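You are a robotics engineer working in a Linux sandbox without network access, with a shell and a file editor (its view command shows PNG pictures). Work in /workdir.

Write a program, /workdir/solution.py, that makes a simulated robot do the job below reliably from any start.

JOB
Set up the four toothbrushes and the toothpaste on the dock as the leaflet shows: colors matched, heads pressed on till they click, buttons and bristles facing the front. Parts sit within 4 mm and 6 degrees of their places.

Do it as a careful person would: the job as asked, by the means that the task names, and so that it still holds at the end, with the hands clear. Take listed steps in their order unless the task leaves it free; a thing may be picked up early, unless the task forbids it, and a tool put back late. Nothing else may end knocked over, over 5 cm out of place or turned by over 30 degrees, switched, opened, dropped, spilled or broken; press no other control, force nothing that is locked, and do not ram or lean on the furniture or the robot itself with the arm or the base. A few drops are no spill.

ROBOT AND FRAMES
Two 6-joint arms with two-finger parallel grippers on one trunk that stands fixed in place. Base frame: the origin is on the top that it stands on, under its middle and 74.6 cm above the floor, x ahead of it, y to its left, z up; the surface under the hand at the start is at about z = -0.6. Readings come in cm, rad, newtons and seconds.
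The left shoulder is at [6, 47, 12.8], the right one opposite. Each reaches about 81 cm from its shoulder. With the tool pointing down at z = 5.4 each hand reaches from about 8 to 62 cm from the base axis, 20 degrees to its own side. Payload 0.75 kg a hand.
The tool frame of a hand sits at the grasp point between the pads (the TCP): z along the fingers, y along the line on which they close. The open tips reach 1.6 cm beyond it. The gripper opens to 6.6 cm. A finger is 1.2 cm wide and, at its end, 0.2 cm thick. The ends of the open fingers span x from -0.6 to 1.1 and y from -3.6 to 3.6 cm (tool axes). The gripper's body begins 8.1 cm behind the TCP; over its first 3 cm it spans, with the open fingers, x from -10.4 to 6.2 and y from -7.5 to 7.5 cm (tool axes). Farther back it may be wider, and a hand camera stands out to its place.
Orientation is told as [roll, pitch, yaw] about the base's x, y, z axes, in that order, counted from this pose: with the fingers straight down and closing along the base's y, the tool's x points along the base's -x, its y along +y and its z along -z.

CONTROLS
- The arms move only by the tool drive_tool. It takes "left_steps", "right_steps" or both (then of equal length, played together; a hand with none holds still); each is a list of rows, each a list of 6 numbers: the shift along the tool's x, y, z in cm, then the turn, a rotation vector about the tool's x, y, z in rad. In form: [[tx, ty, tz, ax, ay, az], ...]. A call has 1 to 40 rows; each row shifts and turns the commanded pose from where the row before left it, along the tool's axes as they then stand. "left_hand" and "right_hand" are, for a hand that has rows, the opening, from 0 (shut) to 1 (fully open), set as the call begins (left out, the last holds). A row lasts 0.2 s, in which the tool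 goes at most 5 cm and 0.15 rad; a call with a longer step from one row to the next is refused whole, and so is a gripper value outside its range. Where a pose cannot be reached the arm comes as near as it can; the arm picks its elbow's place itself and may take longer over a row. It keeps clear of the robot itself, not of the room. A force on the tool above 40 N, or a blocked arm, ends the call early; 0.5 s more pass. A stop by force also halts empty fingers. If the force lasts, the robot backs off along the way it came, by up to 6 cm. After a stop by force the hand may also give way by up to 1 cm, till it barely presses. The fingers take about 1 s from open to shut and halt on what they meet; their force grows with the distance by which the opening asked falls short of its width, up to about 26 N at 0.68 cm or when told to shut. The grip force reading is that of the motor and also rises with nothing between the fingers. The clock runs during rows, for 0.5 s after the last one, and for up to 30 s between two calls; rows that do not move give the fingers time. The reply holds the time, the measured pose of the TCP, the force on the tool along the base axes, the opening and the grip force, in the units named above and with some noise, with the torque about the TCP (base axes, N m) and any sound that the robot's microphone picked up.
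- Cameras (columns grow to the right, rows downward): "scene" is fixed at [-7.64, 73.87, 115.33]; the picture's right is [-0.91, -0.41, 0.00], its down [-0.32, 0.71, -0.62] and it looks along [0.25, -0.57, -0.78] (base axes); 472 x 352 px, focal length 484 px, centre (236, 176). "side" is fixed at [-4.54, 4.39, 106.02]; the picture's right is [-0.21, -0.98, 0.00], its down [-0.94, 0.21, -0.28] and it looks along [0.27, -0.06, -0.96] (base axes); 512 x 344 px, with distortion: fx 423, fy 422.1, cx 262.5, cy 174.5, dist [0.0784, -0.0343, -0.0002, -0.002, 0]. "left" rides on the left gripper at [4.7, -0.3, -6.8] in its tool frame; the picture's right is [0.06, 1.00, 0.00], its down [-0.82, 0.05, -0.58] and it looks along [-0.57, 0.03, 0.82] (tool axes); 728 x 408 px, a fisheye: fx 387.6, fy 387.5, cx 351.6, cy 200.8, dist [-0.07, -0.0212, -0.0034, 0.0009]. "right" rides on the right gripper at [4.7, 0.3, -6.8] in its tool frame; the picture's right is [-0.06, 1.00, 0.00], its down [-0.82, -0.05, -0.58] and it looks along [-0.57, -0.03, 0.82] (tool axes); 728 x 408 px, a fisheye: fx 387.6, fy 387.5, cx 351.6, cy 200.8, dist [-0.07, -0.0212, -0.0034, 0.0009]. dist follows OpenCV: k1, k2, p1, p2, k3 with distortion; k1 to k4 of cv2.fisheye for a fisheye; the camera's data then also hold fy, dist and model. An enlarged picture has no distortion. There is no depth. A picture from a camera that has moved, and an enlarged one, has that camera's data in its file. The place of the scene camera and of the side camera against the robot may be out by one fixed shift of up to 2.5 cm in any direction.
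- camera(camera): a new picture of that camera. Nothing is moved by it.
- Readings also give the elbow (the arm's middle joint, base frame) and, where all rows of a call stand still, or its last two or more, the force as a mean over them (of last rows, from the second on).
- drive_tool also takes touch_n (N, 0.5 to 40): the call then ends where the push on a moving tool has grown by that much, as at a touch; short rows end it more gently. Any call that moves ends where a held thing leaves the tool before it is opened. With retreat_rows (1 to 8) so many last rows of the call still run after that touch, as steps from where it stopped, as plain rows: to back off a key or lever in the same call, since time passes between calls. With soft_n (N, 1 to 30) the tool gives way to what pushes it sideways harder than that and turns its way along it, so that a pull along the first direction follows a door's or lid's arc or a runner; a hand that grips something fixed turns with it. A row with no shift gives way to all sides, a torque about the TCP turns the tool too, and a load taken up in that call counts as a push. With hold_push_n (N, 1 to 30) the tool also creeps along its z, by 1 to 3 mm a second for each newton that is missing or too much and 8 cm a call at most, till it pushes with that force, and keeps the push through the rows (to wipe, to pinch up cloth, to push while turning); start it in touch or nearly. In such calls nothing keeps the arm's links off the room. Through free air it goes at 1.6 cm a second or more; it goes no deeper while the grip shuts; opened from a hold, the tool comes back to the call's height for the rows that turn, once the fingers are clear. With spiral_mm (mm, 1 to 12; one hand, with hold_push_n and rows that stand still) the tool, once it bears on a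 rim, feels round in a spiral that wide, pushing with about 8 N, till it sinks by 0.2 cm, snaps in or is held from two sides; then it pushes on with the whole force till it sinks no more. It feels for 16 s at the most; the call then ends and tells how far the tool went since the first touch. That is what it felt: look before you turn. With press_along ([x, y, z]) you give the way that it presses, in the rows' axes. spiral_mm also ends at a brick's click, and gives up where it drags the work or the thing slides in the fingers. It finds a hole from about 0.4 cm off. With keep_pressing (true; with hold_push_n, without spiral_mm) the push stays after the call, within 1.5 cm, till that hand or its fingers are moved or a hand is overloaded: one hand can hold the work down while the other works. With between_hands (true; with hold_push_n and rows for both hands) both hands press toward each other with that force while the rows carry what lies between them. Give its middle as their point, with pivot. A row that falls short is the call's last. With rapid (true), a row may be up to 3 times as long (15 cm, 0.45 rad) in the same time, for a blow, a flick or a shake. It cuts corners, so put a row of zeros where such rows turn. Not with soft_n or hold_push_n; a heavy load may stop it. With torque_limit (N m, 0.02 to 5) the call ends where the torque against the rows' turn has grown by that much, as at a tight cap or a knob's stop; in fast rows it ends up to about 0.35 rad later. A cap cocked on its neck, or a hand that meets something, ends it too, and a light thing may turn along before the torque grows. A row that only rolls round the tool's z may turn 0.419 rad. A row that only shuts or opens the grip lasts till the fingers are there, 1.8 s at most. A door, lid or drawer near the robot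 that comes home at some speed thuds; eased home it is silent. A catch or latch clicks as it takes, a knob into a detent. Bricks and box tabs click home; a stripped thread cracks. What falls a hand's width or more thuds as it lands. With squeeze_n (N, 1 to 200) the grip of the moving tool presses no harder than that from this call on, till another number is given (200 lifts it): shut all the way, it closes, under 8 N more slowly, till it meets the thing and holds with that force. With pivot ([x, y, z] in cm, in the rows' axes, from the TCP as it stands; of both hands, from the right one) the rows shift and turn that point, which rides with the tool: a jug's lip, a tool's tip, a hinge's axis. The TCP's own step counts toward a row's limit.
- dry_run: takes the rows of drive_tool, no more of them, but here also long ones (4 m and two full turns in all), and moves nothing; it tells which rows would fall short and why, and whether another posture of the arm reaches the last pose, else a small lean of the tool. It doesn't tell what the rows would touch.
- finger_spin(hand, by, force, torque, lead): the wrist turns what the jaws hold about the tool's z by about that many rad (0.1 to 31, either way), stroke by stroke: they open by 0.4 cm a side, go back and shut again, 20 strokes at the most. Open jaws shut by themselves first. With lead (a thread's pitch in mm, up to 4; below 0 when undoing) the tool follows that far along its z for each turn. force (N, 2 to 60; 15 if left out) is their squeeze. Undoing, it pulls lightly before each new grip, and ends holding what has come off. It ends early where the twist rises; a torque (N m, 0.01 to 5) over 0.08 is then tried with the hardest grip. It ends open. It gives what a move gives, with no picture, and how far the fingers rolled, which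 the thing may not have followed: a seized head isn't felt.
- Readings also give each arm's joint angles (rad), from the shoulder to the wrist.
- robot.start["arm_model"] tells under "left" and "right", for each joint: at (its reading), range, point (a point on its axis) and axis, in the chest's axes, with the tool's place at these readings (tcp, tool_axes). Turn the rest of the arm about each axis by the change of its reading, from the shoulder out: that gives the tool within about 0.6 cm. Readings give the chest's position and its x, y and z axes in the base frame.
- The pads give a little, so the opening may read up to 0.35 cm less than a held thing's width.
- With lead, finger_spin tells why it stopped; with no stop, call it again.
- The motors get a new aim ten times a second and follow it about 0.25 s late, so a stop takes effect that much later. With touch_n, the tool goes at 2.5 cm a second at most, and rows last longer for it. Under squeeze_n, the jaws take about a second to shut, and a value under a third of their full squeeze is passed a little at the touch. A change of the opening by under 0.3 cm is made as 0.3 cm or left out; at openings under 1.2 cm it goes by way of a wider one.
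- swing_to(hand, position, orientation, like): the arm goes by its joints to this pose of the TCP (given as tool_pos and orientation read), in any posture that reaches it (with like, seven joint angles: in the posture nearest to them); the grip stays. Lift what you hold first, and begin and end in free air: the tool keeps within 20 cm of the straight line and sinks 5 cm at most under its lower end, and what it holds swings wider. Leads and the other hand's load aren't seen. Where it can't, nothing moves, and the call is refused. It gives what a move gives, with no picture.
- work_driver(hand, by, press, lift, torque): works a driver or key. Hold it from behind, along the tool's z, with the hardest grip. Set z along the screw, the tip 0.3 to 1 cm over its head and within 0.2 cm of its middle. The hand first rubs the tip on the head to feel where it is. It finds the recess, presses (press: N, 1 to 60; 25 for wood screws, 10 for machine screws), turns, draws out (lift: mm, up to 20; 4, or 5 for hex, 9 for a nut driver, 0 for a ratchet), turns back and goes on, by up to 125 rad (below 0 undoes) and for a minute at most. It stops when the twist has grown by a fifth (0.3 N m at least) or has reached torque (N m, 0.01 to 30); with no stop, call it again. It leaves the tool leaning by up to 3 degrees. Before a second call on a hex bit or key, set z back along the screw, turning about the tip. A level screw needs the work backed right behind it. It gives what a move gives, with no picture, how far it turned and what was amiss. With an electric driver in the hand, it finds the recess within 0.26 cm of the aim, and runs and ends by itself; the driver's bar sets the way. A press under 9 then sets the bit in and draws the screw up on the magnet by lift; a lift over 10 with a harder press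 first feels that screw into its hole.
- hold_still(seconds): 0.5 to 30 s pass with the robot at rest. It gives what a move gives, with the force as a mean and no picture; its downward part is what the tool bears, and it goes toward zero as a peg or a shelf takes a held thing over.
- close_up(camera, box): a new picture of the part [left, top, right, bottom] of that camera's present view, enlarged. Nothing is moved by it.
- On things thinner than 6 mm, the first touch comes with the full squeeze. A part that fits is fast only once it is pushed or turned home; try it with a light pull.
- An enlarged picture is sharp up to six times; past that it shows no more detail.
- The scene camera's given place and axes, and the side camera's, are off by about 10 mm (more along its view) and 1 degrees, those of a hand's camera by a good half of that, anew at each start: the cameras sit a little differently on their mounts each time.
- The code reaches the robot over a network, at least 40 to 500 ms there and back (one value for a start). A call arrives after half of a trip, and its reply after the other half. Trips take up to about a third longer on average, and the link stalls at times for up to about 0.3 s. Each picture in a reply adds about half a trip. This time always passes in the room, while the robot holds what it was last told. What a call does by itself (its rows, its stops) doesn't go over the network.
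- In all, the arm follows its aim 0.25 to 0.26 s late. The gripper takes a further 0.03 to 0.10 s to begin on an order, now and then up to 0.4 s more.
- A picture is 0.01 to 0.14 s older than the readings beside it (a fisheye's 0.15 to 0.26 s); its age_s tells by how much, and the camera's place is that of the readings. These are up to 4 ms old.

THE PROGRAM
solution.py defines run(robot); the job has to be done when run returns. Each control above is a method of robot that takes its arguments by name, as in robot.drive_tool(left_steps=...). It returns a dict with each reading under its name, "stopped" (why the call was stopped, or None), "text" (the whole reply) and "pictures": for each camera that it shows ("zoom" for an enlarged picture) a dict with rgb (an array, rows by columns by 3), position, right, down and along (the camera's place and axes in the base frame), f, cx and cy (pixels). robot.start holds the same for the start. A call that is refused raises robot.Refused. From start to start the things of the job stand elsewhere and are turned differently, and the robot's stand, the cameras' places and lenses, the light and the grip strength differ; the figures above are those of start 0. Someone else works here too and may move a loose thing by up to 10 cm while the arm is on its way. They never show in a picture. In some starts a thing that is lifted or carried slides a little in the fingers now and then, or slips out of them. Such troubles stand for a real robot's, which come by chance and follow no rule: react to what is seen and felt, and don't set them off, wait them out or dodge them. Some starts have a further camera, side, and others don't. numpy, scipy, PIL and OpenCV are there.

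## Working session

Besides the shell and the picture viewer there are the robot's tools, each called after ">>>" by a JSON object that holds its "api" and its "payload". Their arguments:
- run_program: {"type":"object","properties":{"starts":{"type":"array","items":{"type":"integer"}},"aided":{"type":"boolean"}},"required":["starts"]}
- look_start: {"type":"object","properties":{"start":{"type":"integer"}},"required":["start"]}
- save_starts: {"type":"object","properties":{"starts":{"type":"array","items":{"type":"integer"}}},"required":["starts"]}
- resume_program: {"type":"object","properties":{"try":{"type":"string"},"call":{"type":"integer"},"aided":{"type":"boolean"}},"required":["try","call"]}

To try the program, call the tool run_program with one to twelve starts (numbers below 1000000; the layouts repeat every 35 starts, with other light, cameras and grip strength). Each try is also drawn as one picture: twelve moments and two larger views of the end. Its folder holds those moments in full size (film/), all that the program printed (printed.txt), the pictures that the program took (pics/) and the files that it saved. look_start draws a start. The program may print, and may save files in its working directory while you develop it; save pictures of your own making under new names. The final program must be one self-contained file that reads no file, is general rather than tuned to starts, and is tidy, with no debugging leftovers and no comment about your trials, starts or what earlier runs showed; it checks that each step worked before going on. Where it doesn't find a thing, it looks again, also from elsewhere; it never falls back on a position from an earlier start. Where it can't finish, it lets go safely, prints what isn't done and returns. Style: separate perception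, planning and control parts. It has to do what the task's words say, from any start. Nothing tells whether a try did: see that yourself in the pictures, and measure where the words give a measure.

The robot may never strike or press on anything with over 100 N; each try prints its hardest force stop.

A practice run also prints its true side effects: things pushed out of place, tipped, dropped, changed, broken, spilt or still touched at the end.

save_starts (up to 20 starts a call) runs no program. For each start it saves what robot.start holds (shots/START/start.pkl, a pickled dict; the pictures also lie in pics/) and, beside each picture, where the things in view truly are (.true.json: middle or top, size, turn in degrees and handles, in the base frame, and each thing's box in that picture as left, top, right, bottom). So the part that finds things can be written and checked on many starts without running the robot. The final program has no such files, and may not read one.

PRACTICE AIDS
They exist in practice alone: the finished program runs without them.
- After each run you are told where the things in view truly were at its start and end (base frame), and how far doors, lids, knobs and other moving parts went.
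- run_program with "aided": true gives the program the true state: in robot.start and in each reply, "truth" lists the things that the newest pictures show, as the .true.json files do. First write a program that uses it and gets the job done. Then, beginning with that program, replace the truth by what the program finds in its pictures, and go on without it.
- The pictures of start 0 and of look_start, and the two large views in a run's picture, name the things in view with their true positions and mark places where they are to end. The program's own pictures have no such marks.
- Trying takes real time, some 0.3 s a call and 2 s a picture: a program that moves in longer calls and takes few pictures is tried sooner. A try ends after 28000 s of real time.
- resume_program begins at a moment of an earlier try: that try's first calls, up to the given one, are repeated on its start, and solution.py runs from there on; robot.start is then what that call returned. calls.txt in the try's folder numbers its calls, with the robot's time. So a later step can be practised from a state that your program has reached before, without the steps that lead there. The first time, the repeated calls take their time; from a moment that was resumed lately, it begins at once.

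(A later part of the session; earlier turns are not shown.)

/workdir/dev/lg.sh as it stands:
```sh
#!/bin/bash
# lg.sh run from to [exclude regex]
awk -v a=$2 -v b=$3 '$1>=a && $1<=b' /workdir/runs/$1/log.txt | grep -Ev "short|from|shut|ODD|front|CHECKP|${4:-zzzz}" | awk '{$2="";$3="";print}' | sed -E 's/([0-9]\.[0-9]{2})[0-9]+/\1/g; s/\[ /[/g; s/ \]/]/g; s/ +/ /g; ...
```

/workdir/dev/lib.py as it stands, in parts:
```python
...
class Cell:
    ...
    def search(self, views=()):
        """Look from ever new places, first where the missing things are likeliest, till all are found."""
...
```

```bash
cd /workdir && cat src/80_job.py; grep -n "HANDLING" -A22 src/55_grasps.py | head -70
```

```text
# ======================================================================================
# The robot at its table: moving about and looking
# ======================================================================================

ABOVE_ALL = 19.0


class Cell:
    """Moves the arms safely and keeps the scene up to date."""

    REST = np.array([0, -0.7, 1.7, 0, 1.7, 0])

    def __init__(self, robot):
        self.arms = {side: Arm(robot, side) for side in SIDES}
        self.arms['left'].other, self.arms['right'].other = self.arms['right'], self.arms['left']
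        self.scene = Scene({side: arm.nominal.base[:3, 3] for side, arm in self.arms.items()})

    @property
    def holder(self):
        return next((arm for arm in self.arms.values() if arm.load), None)

    def space(self, arm, balls=None, without=()):
        """An arm's room; while a thing's place is uncertain, the hand has to stay above all."""
        solids = self.scene.solids(without) + [(PARKED_ARM, self.scene.bases[arm.other.side]), self.scene.backdrop()]
        floor = ABOVE_ALL if self.scene.uncertain() else 0
        return Space(arm.true, solids, arm.balls() if balls is None else balls, floor)

    def screens(self, without):
        """The solids that hide other things, an opaque load among them."""
        loads = [(arm.load.shape, arm.load_pose) for arm in self.arms.values() if arm.load]
        return self.scene.screens(without) + [(shape, pose) for shape, pose in loads if shape is not COVER]

    def travel(self, arm, q):
        if not in_range(q):
            raise Setback(f'the {arm.side} arm cannot reach there')
        if np.abs(q - arm.q).max() > 0.01:
            self.park(arm.other)
            arm.follow(self.space(arm).path(arm.q, q), 0.8 if arm.load else 1)

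    def park(self, arm):
        if np.abs(arm.q - self.REST).max() > 0.1:
            arm.follow(self.space(arm).path(arm.q, self.REST))

    def open_wide(self, arm):
        """Take empty fingers out of their camera's way."""
        if not arm.load and arm.width < 6 and self.space(arm, hand_balls(FULL_OPENING)).room(arm.q[None])[0] > 1:
            arm.grip(FULL_OPENING)

    def wake(self):
        """Lift both hands over everything and draw them back."""
        for arm in self.arms.values():
            arm.take_aim()
            arm.grip(FULL_OPENING)
            inward = (arm.true.base - arm.tool)[:3, 3] * [1, 1, 0]
            rise = max(30 - arm.tool[2, 3], 1)
            arm.slide(shift(unit(inward) * max(norm(inward) - 30, 0) + [0, 0, rise]) @ arm.tool, pace=1)

    def calibrate(self):
        """Sight the dock from many sides with each hand, to learn where the hands and cameras truly are.

        Returns the views that were taken."""
        calibration = Calibration({side: arm.nominal for side, arm in self.arms.items()})
        taken = [(view, arm, q) for arm in self.arms.values() for view, q in self.circle_dock(arm, calibration)]
        for view, arm, q in taken:
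            view.place(arm.true.camera(q))
        LOG('state', calibration.state, 'cost', (calibration.misfits(calibration.state) ** 2).sum() / 2)
        return [view for view, _, _ in taken]

    def circle_dock(self, arm, calibration, wanted=9):
        """Gather an arm's sightings of the dock; return the views, each with the posture in which it was taken."""
        dock, sightings = self.scene.dock, calibration.sightings[arm.side]
        taken, whites, hint = [], [], AHEAD
        for attempt in range(40):
            try:
                self.face_dock(arm, calibration, hint, attempt)
            except Setback:
                continue
            view = arm.look(breadth=0.74)
            taken.append((view, arm.q))
            fits = [find_large([view], dock, slack=(1.1, 0.06))] if len(sightings) < 3 else []
            if dock.pose is not None:
                doubt = calibration.doubt(arm.side, arm.q) + 9 * calibration.NOISE
                fits.append(fit_shape([view], DOCK, dock.pose, doubt, tries=80))
            fit = max(fits, key=lambda fit: fit.score)
            LOG('cal', arm.side, fit.score, fit.shown)
            if fit.good(0.5):
                hint = fit.pose[:3, 3]
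            if fit.score > 0.65 and fit.shown > (0.9 if len(sightings) < 3 else 0.6):
                calibration.add_dock(arm.side, arm.q, view, fit)
                whites.extend(view.pixels_at(apply(fit.pose, DOCK.inner_probes)))
                if len(sightings) == wanted:
                    calibration.add_fingertips(arm.side, [view for view, _ in taken[-wanted:]])
                dock.pose = calibration.dock_pose() if any(calibration.sightings.values()) else None
                for each in self.arms.values():
                    each.true = calibration.kinematics(each.side)
            if len(sightings) == wanted:
                arm.white[:] = np.median(whites, 0)
                return taken
        raise Stuck('the dock was not found')

    def face_dock(self, arm, calibration, hint, attempt):
        """Go to where a look at the dock tells most; while its place is unknown, look ever wider round the hint."""
        dock, misses = self.scene.dock, attempt - len(calibration.sightings[arm.side])
        if dock.pose is None:
            targets = hint + RANDOM.normal(0, min(1.5 * attempt, 9), (1, 3)) * LEVEL
            q = vantages(self.space(arm), targets, (36, 42), (40, 88))
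            cost = arm.true.camera(q)[:, 2, 2] - 3 * arm.sees(q, around(targets, 12)).mean(1)
        else:
            q = vantages(self.space(arm), dock.middle[None], (26, 40), (40, 88))
            cost = (0.5 * norm(q - arm.q) - 25 * arm.sees(q, apply(dock.pose, DOCK.inner_probes)).mean(1)
                    - np.linalg.slogdet(calibration.doubt(arm.side, q) + calibration.NOISE)[1])
        self.travel(arm, q[cheapest(cost + RANDOM.normal(0, 0.3 * misses, len(q)))])

    def search(self, views=()):
        """Look from ever new places, first where the missing things are likeliest, till all are found."""
        scene, views = self.scene, deque(views, 12)
        points = np.pad(grid(*WORK_AREA, 4), ((0, 0), (0, 1)), constant_values=2)
        seen = np.zeros(len(points))
        for count in range(100):
            for thing in scene.missing():
                if thing.support is None and views:
                    fit = find_large(views, thing, scene.screens())
                    LOG('large', thing.name, fit.score, fit.shown)
                    if fit.score > 0.5 and fit.shown > 0.5:
                        scene.set_down(thing, fit.pose)
                elif count % 10 == 0 and thing.lost_near_seat:
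                    with suppress(Setback):
                        self.examine(thing.support)
                        self.look_on_seat(thing)
            if not scene.uncertain():
                return
            worth = 0.2 ** seen * sum(thing.likelihood(points) for thing in scene.missing())
            with suppress(Setback):
                hunches = [hunch for thing in scene.missing() for hunch in thing.hunches]
                arm = self.peer_at(RANDOM.choice(hunches)) if hunches and count % 2 else self.overlook(points, worth)
                views.append(arm.look())
                seen += (arm.sees(arm.q[None], points)[0] * sharpness(points, views[-1].eye)
                         * np.where(hidden(views[-1].eye, points, scene.screens()), 0.5, 1))
                SHOW('search', views[-1], (TRAY, scene.tray.pose), (LEAFLET, scene.leaflet.pose))
                if all(thing in scene.parts for thing in scene.missing()):
                    self.confirm(arm)
                    self.spot(arm, views[-1])
                    for part in scene.missing():
                        if count > 15 or part.last_place is not None:
                            self.spot_anyhow(arm, views[-1], part)
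        raise Stuck('not found: ' + ', '.join(thing.name for thing in scene.uncertain()))

    def look_on_seat(self, part):
        """See from low down whether a part is on its seat, and how deep."""
        corners = apply(part.goal, part.shape.corners)
        arm = self.sight(part, corners, cone(UPWARD, 62, 90))
        self.open_wide(arm)
        view = arm.look(around(corners, 1.5))
        fit = fit_on_seat(view, part, self.scene.screens([part])) if self.fit_seat(view, part, 0.2) else NO_FIT
        LOG('  on seat', part.name, fit.score, fit.shown, fit.pose is not None and (to_twist(inverse(part.goal) @ fit.pose), DEV.compare(part, fit.pose)), 'elev %.0f' % (np.arcsin(unit(view.eye - corners.mean(0))[2]) / DEG))
        SHOW('refit', view, (part.shape, fit.pose))
        if fit.good(0.4) and part.colour in ('clear', colour_of(view, part.shape, fit.pose)):
            part.pose = fit.pose
        else:
            part.lose(corners.mean(0))

    def fit_seat(self, view, part, slack):
        """Update the pose of a part's support from what a view shows of it near the seat; return whether it did."""
        support = part.support
        on_dock = support.shape is DOCK
        stack = [part] if on_dock else [other for other in self.scene.parts if other.support is support]
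        doubt = spread(support.pose, shift(part.mouth.mean(0)), slack, [0.004, 0.004, slack / 15 * on_dock])
        fit = fit_shape([view], SEATS[part.shape], support.pose, doubt, self.screens(stack + [support]))
        LOG('  seat', fit.score, fit.shown, ((fit.pose - part.support.pose) @ part.seat @ up(HANDLING[part.shape].gate[0]))[:3, 3], 'tilt %.1f' % (tilt_of(fit.pose) / DEG), 'eye', view.eye - part.goal[:3, 3])
        SHOW('hold', view, (part.shape, None), (SEATS[part.shape], fit.pose))
        if fit.good(0.08):
            support.pose = fit.pose
        return fit.good(0.08)

    def overlook(self, points, worth):
        """Bring a camera to where it sees the points that are worth most, and glimpsed parts anew; return its arm."""
        glimpsed = [part for part in self.scene.parts if part.glimpse is not None]
        sides = np.vstack([0 * points] + [part.glimpse for part in glimpsed])
        points = np.vstack([points] + [part.middle for part in glimpsed])
        worth = np.r_[worth / (worth.sum() or 1), np.full(len(glimpsed), 0.03)]
        options = []
        for arm in self.arms.values():
            q = vantages(self.space(arm), RANDOM.choice(points, 200, p=worth / worth.sum()), (28, 42), (45, 75))
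            eyes = arm.true.camera(q)[:, None, :3, 3]
            ways = unit(eyes - points)
            anew = ((ways * sides).sum(2) < 0.93) & (ways[..., 2] * norm(sides) < 0.92)
            gain = (arm.sees(q, points) * sharpness(points, eyes) * anew) @ worth
            options += zip(gain * RANDOM.uniform(0.9, 1, len(q)) * (1 - 0.1 * norm(q - arm.q)), [arm] * len(q), q)
        _, arm, q = options[cheapest(np.array([-option[0] for option in options]))[0]]
        self.travel(arm, q)
        self.open_wide(arm)
        return arm

    def peer_at(self, place):
        """Bring a camera near a place, from whichever side; return its arm."""
        side = np.r_[RANDOM.normal(size=2), 1.5]
        arm = self.sight(None, around((place + 2 * UPWARD)[None], 2), cone(side, 0, 10))
        self.open_wide(arm)
        return arm

    def confirm(self, arm):
        """Keep or drop the glimpsed parts that a camera now sees from another side."""
        eye = arm.true.camera(arm.q)[:3, 3]
        for part in self.scene.parts:
            if (part.glimpse is not None and unit(eye - part.middle) @ part.glimpse < 0.96
                    and not vague(part.shape, part.pose, eye) and arm.sees(arm.q[None], part.corners).mean() > 0.6):
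                view = arm.look(around(part.corners, 1))
                fit = fit_again(view, part, self.scene.screens([part]), 0.5, 0.3)
                LOG('  confirm', part.name, fit.score, fit.shown, (fit.pose - part.pose)[:3, 3], DEV.compare(part, fit.pose))
                SHOW('confirm', view, (part.shape, fit.pose))
                if fit.good(0.5):
                    part.pose, part.glimpse = fit.pose, None
                elif fit.shown > 0.6:
                    part.lose(part.last_place)

    def spot(self, arm, view):
        """Note the missing parts that a view shows standing or lying."""
        scene, places = self.scene, open_places(self.scene)
        for shape in (PASTE, HANDLE, RING, HEAD, COVER):
            for ways in stances_of(shape):
                wanted = sum(part.shape is shape for part in scene.missing())
                if wanted:
                    for pose, cov in guesses(view, unexplained(view, scene), shape, ways, places, wanted + 2):
                        self.try_guess(arm, view, shape, pose, cov)

    def spot_anyhow(self, arm, view, part):
        """Note a missing part that leans on or lies among other things; its colour tells where to look for it."""
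        scene, places, coloured = self.scene, open_places(self.scene), part.shape is not COVER
        among = [other for other in scene.parts if coloured and other.colour != part.colour and not other.done]
        mask = unexplained(view, scene, among)
        if coloured:
            hunch = stray_colour(view, mask, part.colour, places)
            LOG('  hunch', part.name, hunch)
            if hunch is None:
                return
            part.hunches.append(hunch)
            places = places[norm(np.cross(places - hunch, unit(view.eye - hunch))) < 2 + 0.7 * part.shape.height]
        for pose, cov in guesses(view, mask, part.shape, leanings_of(part.shape), places, 2):
            self.try_guess(arm, view, part.shape, pose, cov, among, 0.5 if coloured else 0.65)

    def try_guess(self, arm, view, shape, pose, cov, among=(), shown=0.65):
        """Look closely where a view may show a part, maybe `among` others, and note it if it is there."""
        scene, solids = self.scene, self.scene.solids([self.scene.tray, *among])
        kind = [part for part in scene.parts if part.shape is shape and not (part.held or part.done or part in among)]
        if all(part.pose is not None for part in kind) or overlaps(shape, pose, solids):
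            return
        rough = fit_shape([view], shape, pose, cov, scene.screens(), tries=16)
        if rough.score < (0.42 if shape is COVER and tilt_of(pose) < 0.1 else 0.52) or rough.shown < shown:
            return
        close = arm.look(around(apply(rough.pose, shape.corners), 0.5))
        fit = fit_shape([close], shape, surfaced(shape, rough.pose, view.eye), cov / 2, scene.screens())
        colour = colour_of(close, shape, fit.pose) if fit.good(shown) else None
        LOG('  guess', shape.name, round(tilt_of(pose) / DEG), rough.score, fit.score, fit.shown, colour, fit.pose[:3, 3])
        SHOW('guess %s %.2f' % (shape.name, fit.score), close, (shape, fit.pose))
        alike = [part for part in kind if part.colour == colour]
        if alike and not overlaps(shape, fit.pose, solids):
            part = min(alike, key=lambda part: part.pose is not None)
            part.pose, part.front_known = surfaced(shape, fit.pose, view.eye), False
            part.glimpse = unit(view.eye - part.middle)

    def sight(self, thing, points, amiss=cone(UPWARD, 0, 180), near=None):
        """Bring a camera to where it sees points of a thing well, from a direction that is little `amiss`;
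        return its arm.  A hand with a load does this itself, and close to the posture `near`."""
        middle, screens, options = points.mean(0), self.scene.screens([thing]), []
        for arm in [self.holder] if self.holder else self.arms.values():
            first, space = arm.q if near is None else near, self.space(arm)
            others = vantages(space, middle[None], (16, 28), (15, 85)) if near is None else stand_offs(space, near)
            q = np.vstack([first, others])
            eyes = arm.true.camera(q)[:, :3, 3]
            cost = ((0.4 if near is None else 2) * norm(q - first) + 8 * (1 - arm.sees(q, points).mean(1))
                    + 0.15 * np.maximum(norm(eyes - middle) - 22, 0) + 5.2 * amiss(unit(eyes - middle)))
            options += [(cost[index] + 8 * hidden(eyes[index], points, screens).mean(), arm, q[index])
                        for index in np.argsort(cost)[:30]]
        _, arm, q = min(options, key=lambda option: option[0])
        self.travel(arm, q)
        return arm

    def refit(self, view, thing, slack=0.3):
        """Update a thing's pose from a view, if it shows there; it is lost if it plainly does not."""
        fit = fit_again(view, thing, self.screens([thing]), slack)
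        LOG('  refit', thing.name, fit.score, fit.shown, (fit.pose - thing.pose)[:3, 3], 'tilt %.1f' % (tilt_of(fit.pose) / DEG), DEV.compare(thing, fit.pose))
        SHOW('refit', view, (thing.shape, fit.pose))
        if fit.good(0.25):
            thing.pose = fit.pose
        elif fit.score < 0.3 and fit.shown > 0.7 and not thing.done:
            thing.lose(thing.middle)
        return fit.good(0.25)

    def examine(self, thing):
        """Make sure that a thing, and all that is near it, still is where it was."""
        amiss = cone(thing.pose[:3, 2], 25, 48) if tilt_of(thing.pose) < 1 else cone(UPWARD, 0, 25)
        for _ in range(3):
            arm = self.sight(thing, thing.corners, amiss)
            self.open_wide(arm)
            nearby = [other for other in self.scene.parts + [self.scene.tray]
                      if other is not thing and other.pose is not None and not other.done
                      and other.shape.distance(apply(inverse(other.pose), thing.middle[None]), 20)[0] < 10]
            if nearby:
                view = arm.look(around(np.vstack([other.corners for other in nearby]), 1))
                for other in nearby:
                    self.refit(view, other)
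            if self.refit(arm.look(around(thing.corners, 1)), thing, 0.5):
                return
            if thing.pose is None:
                break
            amiss = cone(np.r_[unit(RANDOM.normal(size=2)), 1], 0, 20)
        else:
            thing.lose(thing.middle)
        raise Setback(f'the {thing.name} is not where it was')

    def find_open_end(self, cover):
        """Look at a lying cover from above and from both ends, to tell which way round it is."""
        ways, scores = [copy(cover), copy(cover)], np.zeros(2)
        ways[1].pose = cover.pose @ up(COVER.height) @ turn(0, np.pi)
        for sign in (0, 1, -1):
            arm = self.sight(cover, cover.corners, cone(sign * cover.pose[:3, 2] + 0.9 * UPWARD, 0, 10))
            view = arm.look(around(cover.corners, 1))
            scores += [fit_again(view, way, self.scene.screens(), 0.3).score for way in ways]
            LOG('  ends', scores, unit(view.eye - cover.middle) @ cover.pose[:3, 2])
            SHOW('ends', view, (COVER, cover.pose))
        cover.pose = ways[np.argmax(scores)].pose

    def find_front(self, part):
        """Turn a handle's or head's pose toward its button or bristles; return whether they could be measured."""
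        shape, stands = part.shape, tilt_of(part.pose) < 1
        evidence, tried = np.zeros(len(TURNS)), []
        for attempt in range(5 if stands else 1):
            front = around(apply(part.pose, FRONTS[shape][0]), 0.8)
            aimed = stands and (attempt or part.front_known)
            arm = self.sight(part, front, front_zone(part, tried) if aimed else cone(UPWARD, 25 * stands, 70))
            view = arm.look(part.corners)
            tried.append(unit(view.eye - front.mean(0)))
            if not self.refit(view, part, 0.15):
                self.examine(part)
                continue
            evidence += front_evidence(view, shape, part.colour, part.pose)
            best = np.argmax(evidence + 0.01 * sum(np.roll(evidence, index) for index in range(-8, 9)))
            found, near = evidence[best] > 0.25, not 1 < best < len(TURNS) - 1
            LOG('  front', attempt, best, evidence[best], evidence[0])
            elsewhere = found and not near and (attempt or evidence[0] < 0.75 * evidence[best])
            if not part.front_known or evidence[0] < -0.5 or elsewhere:
                part.pose, evidence, part.front_known = part.pose @ TURNS[best], np.roll(evidence, -best), False
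            angle = fine_turn(view, shape, part.pose, self.scene.screens([part])) if found else None
            if angle is not None:
                part.pose, part.front_known = part.pose @ turn(2, angle), True
                LOG('  fine', angle / DEG, DEV.compare(part, part.pose))
                return True
            if attempt and near and off_front(shape, part.pose, tried[-1]) > 15 * DEG:  # no hand gets before it
                break
        return False
28:HANDLING = {
29-    HANDLE: Handling([(6, 25, 0.8), (6, 40, 0.3), (6.2, 52, 0), (10.7, 65, 0.4), (10.7, 78, 0.4)], [(6, 20, 2)],
30-                     waists=[3.5, 6.5, 10], opening=5.2, width=2.8, rise=2.78, gate=(3.28, 2.36)),
31-    RING: Handling([(1.05, 30, 0.6), (1.1, 45, 0.2), (1.12, 60, 0), (1.1, 75, 0), (1, 90, 0)], [],
32-                   waists=[1.1], opening=4.2, width=2.5, rise=2.83, gate=(1.11, 0.19)),
33-    HEAD: Handling([(2.5, 15, 0.4), (2.5, 30, 0.3), (3.4, 22, 0.6), (4.2, 22, 0.9), (3, 0, 2), (3.4, -20, 2),
34-                    (3.4, 45, 0.1), (3.4, 60, 0), (3.4, 75, 0)],
35-                   [(2.6, 20, 0.4), (3.4, 10, 0.3), (3.4, 28, 0.4), (4.2, 20, 0.4), (3.4, -15, 2)],
36-                   waists=[2, 3.4, 4.8], opening=2.3, width=0.9, rise=2.13, gate=(2.63, 1.71), halts=[1.6]),
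37-    COVER: Handling([(2.6, 28, 0.9), (3.2, 45, 0.5), (4.2, 58, 0.2), (5.5, 70, 0), (6.5, 80, 0)], [(4.2, 10, 2)],
38-                    waists=[1.6, 4.2, 6.6], opening=4.3, width=2.5, rise=7.6, gate=(8.1, 6.95), halts=[2.7, 1.1],
39-                    squeeze=14),
40-    PASTE: Handling([(6, 25, 0.8), (6, 40, 0.3), (7, 52, 0), (10.5, 65, 0.3), (11, 78, 0.3)], [(6, 10, 2)],
41-                    waists=[4, 7, 10.5], opening=5.8, width=3.5, rise=2.78, gate=(3.28, 2.36))}
42-
43-
44-def efforts(space, tools, rise):
45-    """How awkward it is to reach the tool poses, to back off from them and to rise from them; inf if impossible."""
46-    poses = np.stack([tools @ shift(BACK_OFF), tools @ shift(BACK_OFF / 2), tools, up(rise) @ tools], -3)
47-    q = space.kinematics.angles(poses)
48-    usable = in_range(q).all(-1) & (np.abs(np.diff(q, axis=-2)).max((-1, -2), initial=0) < 0.9)
49-    result = np.full(usable.shape, np.inf)
50-    if usable.any():
--
75:        self.shape, self.handling, self.spaces = shape, HANDLING[shape], spaces
76-        self.poses = stations[:, None] @ TURNS
77-        tools = self.poses[:, :, None] @ self.handling.grasps
78-        effort = np.stack([efforts(space, tools, self.handling.rise + 2.5) for space in spaces.values()], -1)
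79-        count = len(TURNS)
80-        # By station, turn of the part, turn of the grasp on the part, hold and arm.
81-        effort = effort[:, (np.arange(count)[:, None] + np.arange(count)) % count] + self.handling.costs[:, None] / 2
82-        left_to_turn = np.abs(wrap(np.arange(count) * 2 * np.pi / count)) * (shape in FRONTS)
83-        self.from_station = np.full(self.poses.shape[:2], np.inf)
84-        self.from_station[0] = 1.5 * (left_to_turn > 0) + 0.8 * left_to_turn
85-        for _ in range(3):
86-            self.from_hand = (effort + self.from_station[..., None, None, None]).min((0, 1))
87-            self.from_station[1:] = self.STOPOVER + (effort[1:] + self.from_hand).min((2, 3, 4))
88-
89-    def grasps(self, pose, ground, anyhow=False):
90-        """Tool poses for the part in a pose, and the route's cost by each with each arm.
91-
92-        `ground` tells what is beneath points.  With `anyhow`, makeshift holds and a slanting hand count too."""
93-        handling, lies = self.handling, tilt_of(pose) > 1
94-        holds, onward = handling.grasps, np.minimum(self.from_hand, self.DETOUR) + handling.costs[:, None] / 2
95-        if anyhow:
96-            holds = np.vstack([holds, handling.makeshifts])
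97-            onward = np.hstack([onward, 0 * onward[:, :1] + self.DETOUR + handling.makeshift_costs[:, None]])
--
163:    handling = HANDLING[part.shape]
164-    tools = part.pose @ TURNS[:, None] @ handling.grasps[handling.usual]
165-    effort = np.stack([efforts(space, tools, -0.9 * handling.halts[-1]) for space in spaces.values()], -1)
166-    effort += (handling.costs + height_cost * handling.heights)[handling.usual, None]
167-    step = 2 * np.pi / len(TURNS)
168-    strokes = np.minimum(np.arange(1, abs(angle) // step + 2) * step, abs(angle))
169-    sense = int(np.sign(angle))
170-    worst = np.maximum.accumulate([np.roll(effort, -index * sense, 0) for index in range(len(strokes) + 1)])
171-    rest = abs(angle) - strokes
172-    best = cheapest(worst[1:] + (1.5 * (rest > 0) + 2 * rest)[:, None, None, None] + misgivings(part, tools))
173-    return list(spaces)[best[3]], tools[best[1:3]], sense * strokes[best[0]]
174-
175-
176-def centred(in_hand):
177-    """A part's pose in the hand once the closing fingers have brought its axis into their middle plane."""
178-    in_hand = shift(-PINCH) @ in_hand
179-    axis = in_hand[:3, 2]
180-    in_hand = from_twist(np.r_[0, 0, 0, np.cross(axis, unit(axis * [1, 0, 1]))]) @ in_hand
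181-    in_hand[1, 3] = 0
182-    return shift(PINCH) @ in_hand
183-
184-
```

```bash
cd /workdir && bash dev/lg.sh 052_start19 1318 1362 short | cut -c1-220
```

```text
1322 seat .71 1.0 [.05 -.05 -.03] tilt .8 eye [-18.74 3.17 11.86]
1322 on seat clear cover .64 .87 (array([-.00, .22, -.05, -.01, -.00, -.]), '| T [-.57 -. -.02] tilt 0') elev 22
1322 DONE clear cover [-.00 .22 -.05 -.01 -.00 -.] None
1324 refit clear cover .64 .84 [.16 -.05 -.06] tilt .0 | T [-.47 -.07 .08] tilt 0
1324 PICK clear cover 1.40 right 1 pitch 27.95 [39.15 -3.66 17.41] [1.21 .43 1.53 -1.18 1.09 1.81]
1328 refit clear cover .74 .88 [-.09 .05 .04] tilt .1 | T [-.39 -.13 .04] tilt 0
1329 at [-.02 .03 .01 .00 -.00 -.00] [-5.3, -9.0, .6]
1332 hold .69 .74 2.39 [.08 .02 -.21 -.00 -.01 .00] | T [-.2 -.11 -.02] tilt 0
1332 PUT clear cover True -.0 hold 2.74 28.69 [1.21 .42 1.52 -1.16 1.10 1.78]
1334 hold .68 .74 2.39 [-.00 -.00 -.02 -. .00 .] | T [-.15 -.15 -.02] tilt 6
1334 seat .62 .87 [-.16 .02 .01] tilt .5 eye [-17.00 6.15 9.77]
1336 hold .64 .72 2.39 [-.27 .00 -.06 . .01 -.00] | T [-.29 -.08 -.36] tilt 1
1338 hold .75 .71 2.39 [-.14 -.00 .01 .00 .02 -.00] | T [-.37 -.09 -.43] tilt 1
1338 seat .0 .0 [. . .] tilt .5 eye [-10.08 .30 10.36]
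1338 over [-.02 .07 -.27] [-.20 .03 .00]
1340 hold .73 .72 2.39 [.02 .01 -.03 -.00 .01 .00] | T [-.36 -.17 -.49] tilt 1
1340 seat .0 .0 [. . .] tilt .5 eye [-10.06 .37 10.02]
1340 over [.03 -.00 .06] [-.20 .03 .00]
1342 hold .75 .71 2.39 [.40 .03 -.03 .00 -.22 -.00] | T [-.29 -.16 -.1] tilt 15
1342 down 6.95 [.20 .11 7.32] tilt 11.5 [.8, 2.6, 8.5]
1344 hold .74 .55 2.39 [.04 -.00 -.40 .01 -.41 -.01] | T [-.03 -.17 -.16] tilt 36
1344 down 6.95 [.79 .2 7.05] tilt 34.7 [-.5, 2.0, 7.0]
1346 hold .17 .60 2.35 [.11 -.04 -.03 .01 .02 -.01]
1347 hold .22 .56 2.35 [.03 .12 .10 -.03 -.00 .03]
1348 PUT clear cover False 158.23 hold 2.29 61.37 [1.13 .31 1.96 .63 1.02 -1.97]
1351 PUT clear cover False 158.23 hold 2.29 61.37 [1.13 .31 1.96 .63 1.02 -1.97]
1353 hold .18 .67 2.44 [.03 .07 .24 .02 -.03 -.00]
1354 hold .18 .64 2.44 [.05 .07 .20 .02 -.04 -.00]
1359 refit clear cover .13 1.0 [-.27 -.02 .07] tilt .9
```

```bash
cd /workdir && cat > /tmp/st.py <<'E'
import re,glob,collections,numpy as np
rows=[];tilts=collections.defaultdict(list)
for f in sorted(glob.glob('runs/0[45]*/log.txt')):
    if int(f[5:8])<40: continue
    cur=None
    for l in open(f):
        m=re.search(r'PUT clear cover True \S+ hold (\S+) (?:flipped)? ?(\S+)',l)
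        if 'PUT' in l or 'PICK' in l or 'TWIST' in l or 'SHAKE' in l: cur=None
        if m:
            cur=dict(f=f[5:-8],call=l.split()[0],hold=float(m[1]),pitch=float(m[2]),gate=[],halt=[],set=None,seat=[]);rows.append(cur)
        elif cur:
            m=re.search(r'down (\S+) \[\s*(\S+)\s+(\S+)\s+(\S+?)\s*\] tilt (\S+)',l)
            if m:
                (cur['gate'] if float(m[1])>6 else cur['halt']).append((float(m[4])-float(m[1]),float(m[5])))
            m=re.search(r' seat (\S+) (\S+)',l)
            if m and 'on seat' not in l and not cur['gate']: cur['seat'].append(float(m[2]))
            if 'SETBACK' in l and not cur['set']: cur['set']=l.split('SETBACK')[1].strip()
print(len(rows))
for lo,hi in((0,36),(36,50),(50,63),(63,74),(74,91)):
    r=[x for x in rows if lo<=x['pitch']<hi]
    print(lo,hi,len(r),'multi gate',sum(len(x['gate'])>1 for x in r),'setb',collections.Counter(x['set'] for x in r if x['set']), 'seat unseen',sum(1 for x in r if x['seat'] and x['seat'][-1]<0.08))
for x in rows:
    t=[a[1] for a in x['gate']+x['halt']]
    if t and max(t)>6: print(x['f'],x['call'],x['hold'],x['pitch'],[(round(a,2),b) for a,b in x['gate']],[(round(a,2),b) for a,b in x['halt']],x['set'])
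E
python3 /tmp/st.py
```

```text
333
0 36 54 multi gate 15 setb Counter({'the clear cover did not go home': 15, 'the clear cover has swung in the fingers': 2, 'the right arm cannot reach there': 1, 'the right arm was stopped: stopped in row 8 (right hand): the held thing left the tool; the commanded pose is now the measured one': 1}) seat unseen 45
36 50 21 multi gate 7 setb Counter({'the clear cover does not go on': 3, 'the clear cover does not sit well in the fingers': 2, 'the right arm cannot go straight there': 1, 'the right arm cannot reach there': 1, 'the clear cover has swung in the fingers': 1}) seat unseen 20
50 63 35 multi gate 0 setb Counter({'the clear cover has slid in the fingers': 1, 'the clear cover did not go home': 1}) seat unseen 34
63 74 128 multi gate 3 setb Counter({'the clear cover does not go on': 1, 'the clear cover did not go home': 1}) seat unseen 95
74 91 94 multi gate 5 setb Counter({'the clear cover did not go home': 4, 'the pink handle is not where it was': 1}) seat unseen 0
040_start19 1007 2.129 27.921 [(0.5, 17.5)] [] the clear cover has swung in the fingers
040_start32 984 2.555 30.187 [(0.9, 0.8), (0.88, 10.3)] [] the clear cover has swung in the fingers
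040_start32 1138 5.267 48.695 [(0.64, 3.8), (0.69, 9.0)] [] the clear cover has swung in the fingers
045_start60 677 5.331 70.253 [(0.09, 0.8)] [(2.89, 24.2)] the clear cover did not go home
045_start60 842 3.185 46.713 [(0.46, 0.8), (0.29, 5.6), (0.32, 4.0), (-0.0, 5.1)] [(0.61, 9.6), (-0.14, 8.5), (0.12, 0.1)] None
045_start65 929 2.712 27.72 [(0.18, 0.8)] [(3.27, 17.9)] the clear cover did not go home
052_start120 1065 6.493 79.778 [(0.03, 0.2)] [(3.19, 29.3)] None
052_start120 1095 6.629 79.295 [(0.06, 7.0)] [(2.32, 21.0)] the clear cover did not go home
052_start120 1127 6.459 79.176 [(0.11, 2.0)] [(0.57, 11.9), (-0.08, 2.3)] None
052_start120 1183 6.428 80.483 [(0.25, 3.2), (-0.43, 7.4)] [(2.36, 20.7)] None
052_start120 1264 6.39 78.297 [(0.22, 4.6), (-0.0, 4.2)] [(2.95, 25.9)] the clear cover did not go home
052_start120 1302 6.445 80.844 [(-0.0, 6.5)] [(0.08, 6.4), (0.1, 2.0)] None
052_start120 1341 6.35 81.442 [(0.16, 0.9)] [(0.19, 12.8), (-0.29, 4.1)] None
052_start120 1429 6.337 79.224 [(0.01, 0.4)] [(3.24, 22.3)] None
052_start120 1463 6.472 80.085 [(0.06, 1.4)] [(3.12, 23.4)] the clear cover did not go home
052_start120 1497 6.45 78.811 [(-0.19, 0.7)] [(3.21, 27.9)] the clear cover did not go home
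052_start19 1332 2.745 28.694 [(0.38, 11.5), (0.11, 34.7)] [] None
052_start48 1153 6.298 80.208 [(0.19, 0.1)] [(0.11, 7.3), (-0.01, 0.7)] None
052_start48 1232 6.2 79.282 [(0.2, 1.2)] [(-0.01, 8.2), (0.08, 0.6)] None
052_start48 1389 6.29 79.708 [(0.18, 1.0)] [(3.02, 22.1)] None
```

```bash
cd /workdir && bash dev/lg.sh 052_start120 1062 1125 short | cut -c1-200
```

```text
1062 at [-.03 -.15 -.00 -.00 -.00 -.] [-.4, -1.0, 5.1]
1065 hold .62 .78 2.5 [-.02 -.02 .09 -.01 .00 .00] | T [-.26 .15 .2] tilt 1
1065 PUT clear cover True .0 hold 6.49 79.77 [-1.27 .18 1.41 .02 1.35 -.17]
1067 hold .64 .78 2.5 [.08 .01 -.05 -.00 .02 .] | T [-.22 .07 .14] tilt 4
1067 seat .78 1.0 [.04 -.06 -.06] tilt .8 eye [-9.43 6.55 22.36]
1069 hold .72 .8 2.5 [-.60 -.02 .72 .00 .09 -.00] | T [-.43 .5 .75] tilt 1
1071 hold .71 .81 2.5 [-.02 -.01 .02 .00 -.00 -.] | T [-.47 .68 .7] tilt 6
1071 seat .86 .14 [.03 -.01 .01] tilt .8 eye [-3.31 6.13 20.86]
1071 over [.00 .11 .09] [.07 -.14 .00]
1073 hold .69 .81 2.5 [-. .00 .00 .00 -. -.00] | T [-.44 .68 .67] tilt 6
1073 seat .85 .15 [-.01 .00 -.00] tilt .8 eye [-3.36 6.25 20.98]
1073 over [.04 .02 -.02] [.07 -.14 .00]
1075 hold .69 .81 2.5 [.00 .00 -.00 -. .00 -.00] | T [-.42 .69 .73] tilt 6
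1075 down 6.95 [.02 .03 6.97] tilt .2 [3.6, -12.4, 5.8]
1077 hold .64 .70 2.46 [.40 .03 -.57 .01 -.47 -.00] | T [-.52 .87 .2] tilt 26
1077 down 2.75 [1.22 -2.29 5.94] tilt 29.3 [1.6, -6.6, 14.8]
1078 PUT clear cover False 81.11 hold 6.35 flipped 79.34 [-1.22 .02 2.14 -.22 .99 -1.41]
1080 hold .85 .74 2.46 [.73 .00 -.64 -.00 .06 -.00] | T [-.04 .03 -.13] tilt 3
1085 refit clear cover .80 1.0 [.08 .10 .00] tilt .4 | T [-.08 .05 -.01] tilt 0
1088 refit clear cover .72 1.0 [.21 .00 -.02] tilt .7 | T [-.22 .06 .02] tilt 0
1088 PICK clear cover .29 left 1 pitch 80.70 [13.03 16.08 7.21] [-1.24 .02 2.13 -.19 1.01 1.86]
1091 refit clear cover .71 1.0 [-.45 .05 -.03] tilt .6 | T [.15 .03 .05] tilt 0
1092 at [-.05 .06 -.13 .00 .00 -.00] [.9, -2.0, 5.1]
1095 hold .68 .78 2.43 [.04 -.01 .08 -.00 .01 .00] | T [.01 .09 .13] tilt 1
1095 PUT clear cover True -170.0 hold 6.62 79.29 [-1.27 .18 1.40 .02 1.35 -.17]
1097 hold .72 .77 2.43 [-.00 -.00 .00 .00 -.00 -.] | T [-.07 .02 .15] tilt 5
1097 seat .57 1.0 [.17 -.42 .17] tilt .7 eye [-8.12 5.44 23.02]
1099 hold .60 .77 2.43 [-.02 .00 -.03 .00 -.02 -.] | T [-.21 .17 .17] tilt 1
1101 hold .73 .80 2.43 [-.62 .00 .84 -.00 .12 .00] | T [-.37 .52 .79] tilt 1
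1101 seat .70 .53 [.08 -.05 .05] tilt .6 eye [-2.61 4.76 21.27]
1101 over [-.00 -.07 .78] [.07 -.14 .00]
1103 hold .67 .80 2.43 [-.03 .00 .04 -. .00 -.] | T [-.38 .54 .85] tilt 1
1103 seat .76 .42 [-.00 -.00 -.00] tilt .5 eye [-2.71 4.79 21.79]
1103 over [-.02 -.06 .23] [.07 -.14 .00]
1105 hold .67 .81 2.43 [-.01 -.00 .02 .00 .00 -.] | T [-.38 .61 .94] tilt 1
1105 seat .74 .37 [-.02 -.02 .01] tilt .4 eye [-2.70 4.73 21.93]
1105 over [-.03 -.01 .13] [.07 -.14 .00]
1107 hold .69 .81 2.43 [.02 -.00 -.04 -.00 -.00 .00] | T [-.38 .55 .79] tilt 1
1107 down 6.95 [.10 -.01 7.00] tilt 7.0 [5.2, -19.3, 9.3]
1109 hold .66 .71 2.43 [.45 -.04 -.28 -.01 -.45 .00] | T [-.63 .96 .37] tilt 17
1109 down 2.75 [1.23 -2.18 5.07] tilt 21.0 [3.6, -10.4, 14.7]
1110 SETBACK the clear cover did not go home
1110 PUT clear cover False -108.88 hold 6.89 flipped 80.07 [-1.23 .03 2.11 -.19 1.04 -1.10]
1112 hold .9 .77 2.43 [.76 .03 -.77 .01 .07 .] | T [-.08 .05 -.13] tilt 4
1117 refit clear cover .81 1.0 [-.03 .12 .00] tilt .4 | T [-.06 .03 -.01] tilt 0
1120 refit clear cover .74 1.0 [.21 -.01 -.02] tilt .7 | T [-.21 .04 .02] tilt 0
1120 PICK clear cover .30 left 1 pitch 80.47 [12.93 16.13 7.22] [-1.24 .02 2.13 -.19 1.00 1.86]
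1123 refit clear cover .71 1.0 [-.45 .05 -.04] tilt .6 | T [.17 .03 .06] tilt 0
1124 at [.00 -.09 .01 -.00 .00 -.00] [.1, -1.1, 4.2]
```

```bash
cd /workdir && cat >> /tmp/st.py <<'E'
print()
for x in rows:
    if x['pitch']<36: print(x['f'],x['call'],x['hold'],x['pitch'],[(round(a,2),b) for a,b in x['gate']],[(round(a,2),b) for a,b in x['halt']],x['set'])
E
python3 /tmp/st.py | sed -n '/^$/,$p' | cut -c1-190
```

```text
040_start17 828 2.365 27.635 [(0.07, 1.5)] [(0.32, 1.1), (0.38, 1.8)] None
040_start19 784 2.678 29.615 [(0.09, 0.4)] [(0.54, 0.3), (0.06, 0.5), (-0.05, 0.5)] None
040_start19 824 2.794 28.071 [(-0.03, 1.1)] [(0.21, 0.4), (0.1, 0.6)] None
040_start19 869 2.489 28.307 [(0.27, 1.8), (-0.1, 1.3)] [(0.71, 0.3)] the clear cover did not go home
040_start19 888 2.488 29.151 [(0.57, 0.7), (0.14, 0.8)] [(0.22, 0.3), (0.25, 1.3)] None
040_start19 947 2.669 27.622 [(0.12, 0.3)] [(0.24, 0.1), (0.13, 0.4)] None
040_start19 992 2.569 30.824 [(-0.33, 0.3)] [(0.89, 1.0)] the clear cover did not go home
040_start19 1007 2.129 27.921 [(0.5, 17.5)] [] the clear cover has swung in the fingers
040_start30 987 4.163 31.955 [] [] the right arm cannot reach there
040_start32 984 2.555 30.187 [(0.9, 0.8), (0.88, 10.3)] [] the clear cover has swung in the fingers
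042_start20 1100 2.515 28.958 [(0.0, 1.0)] [(0.02, 0.6), (-0.08, 0.9)] None
042_start20 1282 4.086 9.035 [(0.03, 0.9)] [(0.73, 1.3), (-0.16, 1.5), (0.65, 1.9), (0.58, 3.2)] the clear cover did not go home
042_start20 1306 4.178 6.315 [(-0.14, 0.4)] [(0.45, 0.8), (0.19, 1.0), (0.92, 2.1), (0.62, 2.8)] the clear cover did not go home
042_start20 1326 4.08 8.948 [(0.17, 0.6)] [(0.47, 0.5), (-0.17, 1.4), (0.07, 1.0)] None
042_start21 819 2.831 28.489 [(0.11, 1.6)] [(0.46, 1.3), (0.01, 1.6), (1.01, 4.7), (0.96, 3.4)] the clear cover did not go home
042_start21 846 2.581 22.425 [(0.07, 2.0)] [(0.95, 2.2), (0.66, 2.1)] the clear cover did not go home
042_start21 859 2.61 20.627 [(-0.08, 0.8)] [(0.96, 2.0), (0.57, 2.1)] the clear cover did not go home
042_start21 964 2.614 27.917 [(0.09, 0.4)] [(0.76, 1.3), (0.43, 1.9)] the clear cover did not go home
042_start21 979 2.615 28.702 [(0.06, 0.4)] [(1.07, 1.4)] the clear cover did not go home
042_start21 992 2.619 28.785 [(0.24, 0.4), (-0.11, 0.3)] [(0.89, 1.4)] the clear cover did not go home
042_start21 1117 4.172 10.013 [(0.05, 0.5)] [(0.05, 0.4), (0.03, 1.3)] None
042_start24 1125 2.549 29.285 [] [] the right arm was stopped: stopped in row 8 (right hand): the held thing left the tool; the commanded pose is now the measured one
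042_start24 1153 4.047 10.085 [(0.33, 0.4), (0.05, 0.5)] [(0.35, 0.9), (0.03, 0.7)] None
042_start24 1356 2.552 29.098 [(0.01, 0.2)] [(0.09, 0.4), (0.22, 0.3)] None
042_start26 1035 2.531 27.205 [(0.34, 0.5), (-0.14, 0.4)] [(0.23, 0.6), (0.01, 0.5)] None
042_start33 942 1.652 -19.713 [(-0.12, 0.5)] [(-0.06, 1.0), (-0.05, 1.1)] None
042_start33 985 2.55 28.6 [(0.13, 0.2)] [(0.32, 0.4), (0.69, 1.1), (0.05, 1.3)] None
042_start33 1091 2.838 28.673 [(0.09, 0.8)] [(0.77, 1.8), (0.21, 1.7), (-0.06, 2.0)] None
045_start65 929 2.712 27.72 [(0.18, 0.8)] [(3.27, 17.9)] the clear cover did not go home
045_start8 842 2.418 26.517 [(-0.07, 0.3)] [(0.05, 0.0), (0.1, 0.1)] None
046_start22 941 2.544 28.026 [(-0.06, 1.6)] [(0.67, 1.0), (0.32, 1.4), (0.43, 1.7), (0.08, 1.6)] None
046_start23 865 2.577 28.995 [(-0.11, 0.2)] [(0.54, 0.7), (0.58, 1.1)] the clear cover did not go home
046_start23 884 2.626 26.607 [(0.02, 0.6)] [(0.79, 0.7), (0.8, 1.5)] the clear cover did not go home
046_start23 903 2.621 26.892 [(-0.07, 1.2)] [(0.15, 0.6), (0.94, 1.5), (-0.03, 1.6)] None
046_start32 824 4.205 10.294 [(0.13, 0.1)] [(0.22, 0.4), (0.1, 0.1)] None
046_start32 859 2.608 28.182 [(-0.59, 0.4)] [(0.53, 0.9), (0.6, 1.3)] the clear cover did not go home
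046_start32 878 2.574 28.596 [(-0.0, 0.2)] [(0.35, 0.5), (0.63, 2.0), (-0.06, 1.7)] None
046_start58 1034 4.079 11.103 [(-0.12, 0.4)] [(0.14, 1.6), (-0.03, 1.7)] None
046_start67 898 2.61 27.552 [(0.07, 0.4)] [(0.67, 0.4), (0.62, 0.7)] the clear cover did not go home
046_start67 911 2.584 27.017 [(-0.04, 0.9)] [(0.19, 0.3), (0.82, 1.6), (0.2, 1.7)] None
050_start129 421 2.74 28.371 [(0.57, 1.4), (0.53, 1.6), (0.38, 0.5), (-0.13, 0.5)] [(0.41, 0.3), (-0.05, 0.9)] None
052_start120 657 2.471 29.192 [(0.13, 0.2)] [(1.12, 1.3), (0.72, 2.1), (-0.13, 2.1)] None
052_start124 808 2.745 27.118 [(0.28, 0.5), (-0.09, 0.4)] [(-0.01, 0.4), (0.34, 0.2)] None
052_start124 1020 2.94 27.206 [(0.09, 0.4)] [(0.35, 0.3), (0.11, 0.4)] None
052_start124 1168 2.704 27.474 [(0.29, 0.5), (-0.23, 0.5)] [(0.06, 0.4), (0.03, 0.4)] None
052_start124 1498 2.594 26.026 [(0.03, 0.2)] [(0.13, 0.2), (-0.11, 0.3)] None
052_start124 1554 2.569 25.905 [(0.31, 0.7), (0.01, 0.3)] [(0.01, 0.6), (0.13, 0.7)] None
052_start19 660 2.636 29.754 [(-0.05, 0.4)] [(0.22, 0.5), (-0.04, 1.0)] None
052_start19 921 2.706 27.758 [(0.53, 1.0), (0.5, 2.1), (0.18, 0.5)] [(-0.12, 1.0), (-0.03, 1.1)] None
052_start19 960 2.515 25.82 [(0.26, 0.3), (-0.01, 1.4)] [(0.06, 1.7), (-0.03, 1.6)] None
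052_start19 1088 2.467 26.006 [(0.39, 0.9), (0.01, 0.7)] [(-0.02, 0.6), (0.07, 0.5)] None
052_start19 1141 2.566 26.933 [(0.61, 0.7), (0.64, 1.3), (-0.27, 0.9)] [(0.83, 1.4), (0.3, 1.5), (0.03, 2.7)] None
052_start19 1295 2.806 26.354 [(0.09, 0.6)] [(-0.2, 0.4), (-0.0, 0.5)] None
052_start19 1332 2.745 28.694 [(0.38, 11.5), (0.11, 34.7)] [] None
052_start19 1385 2.397 27.486 [(0.01, 1.1)] [(-0.01, 0.3), (0.23, 0.7)] None
```

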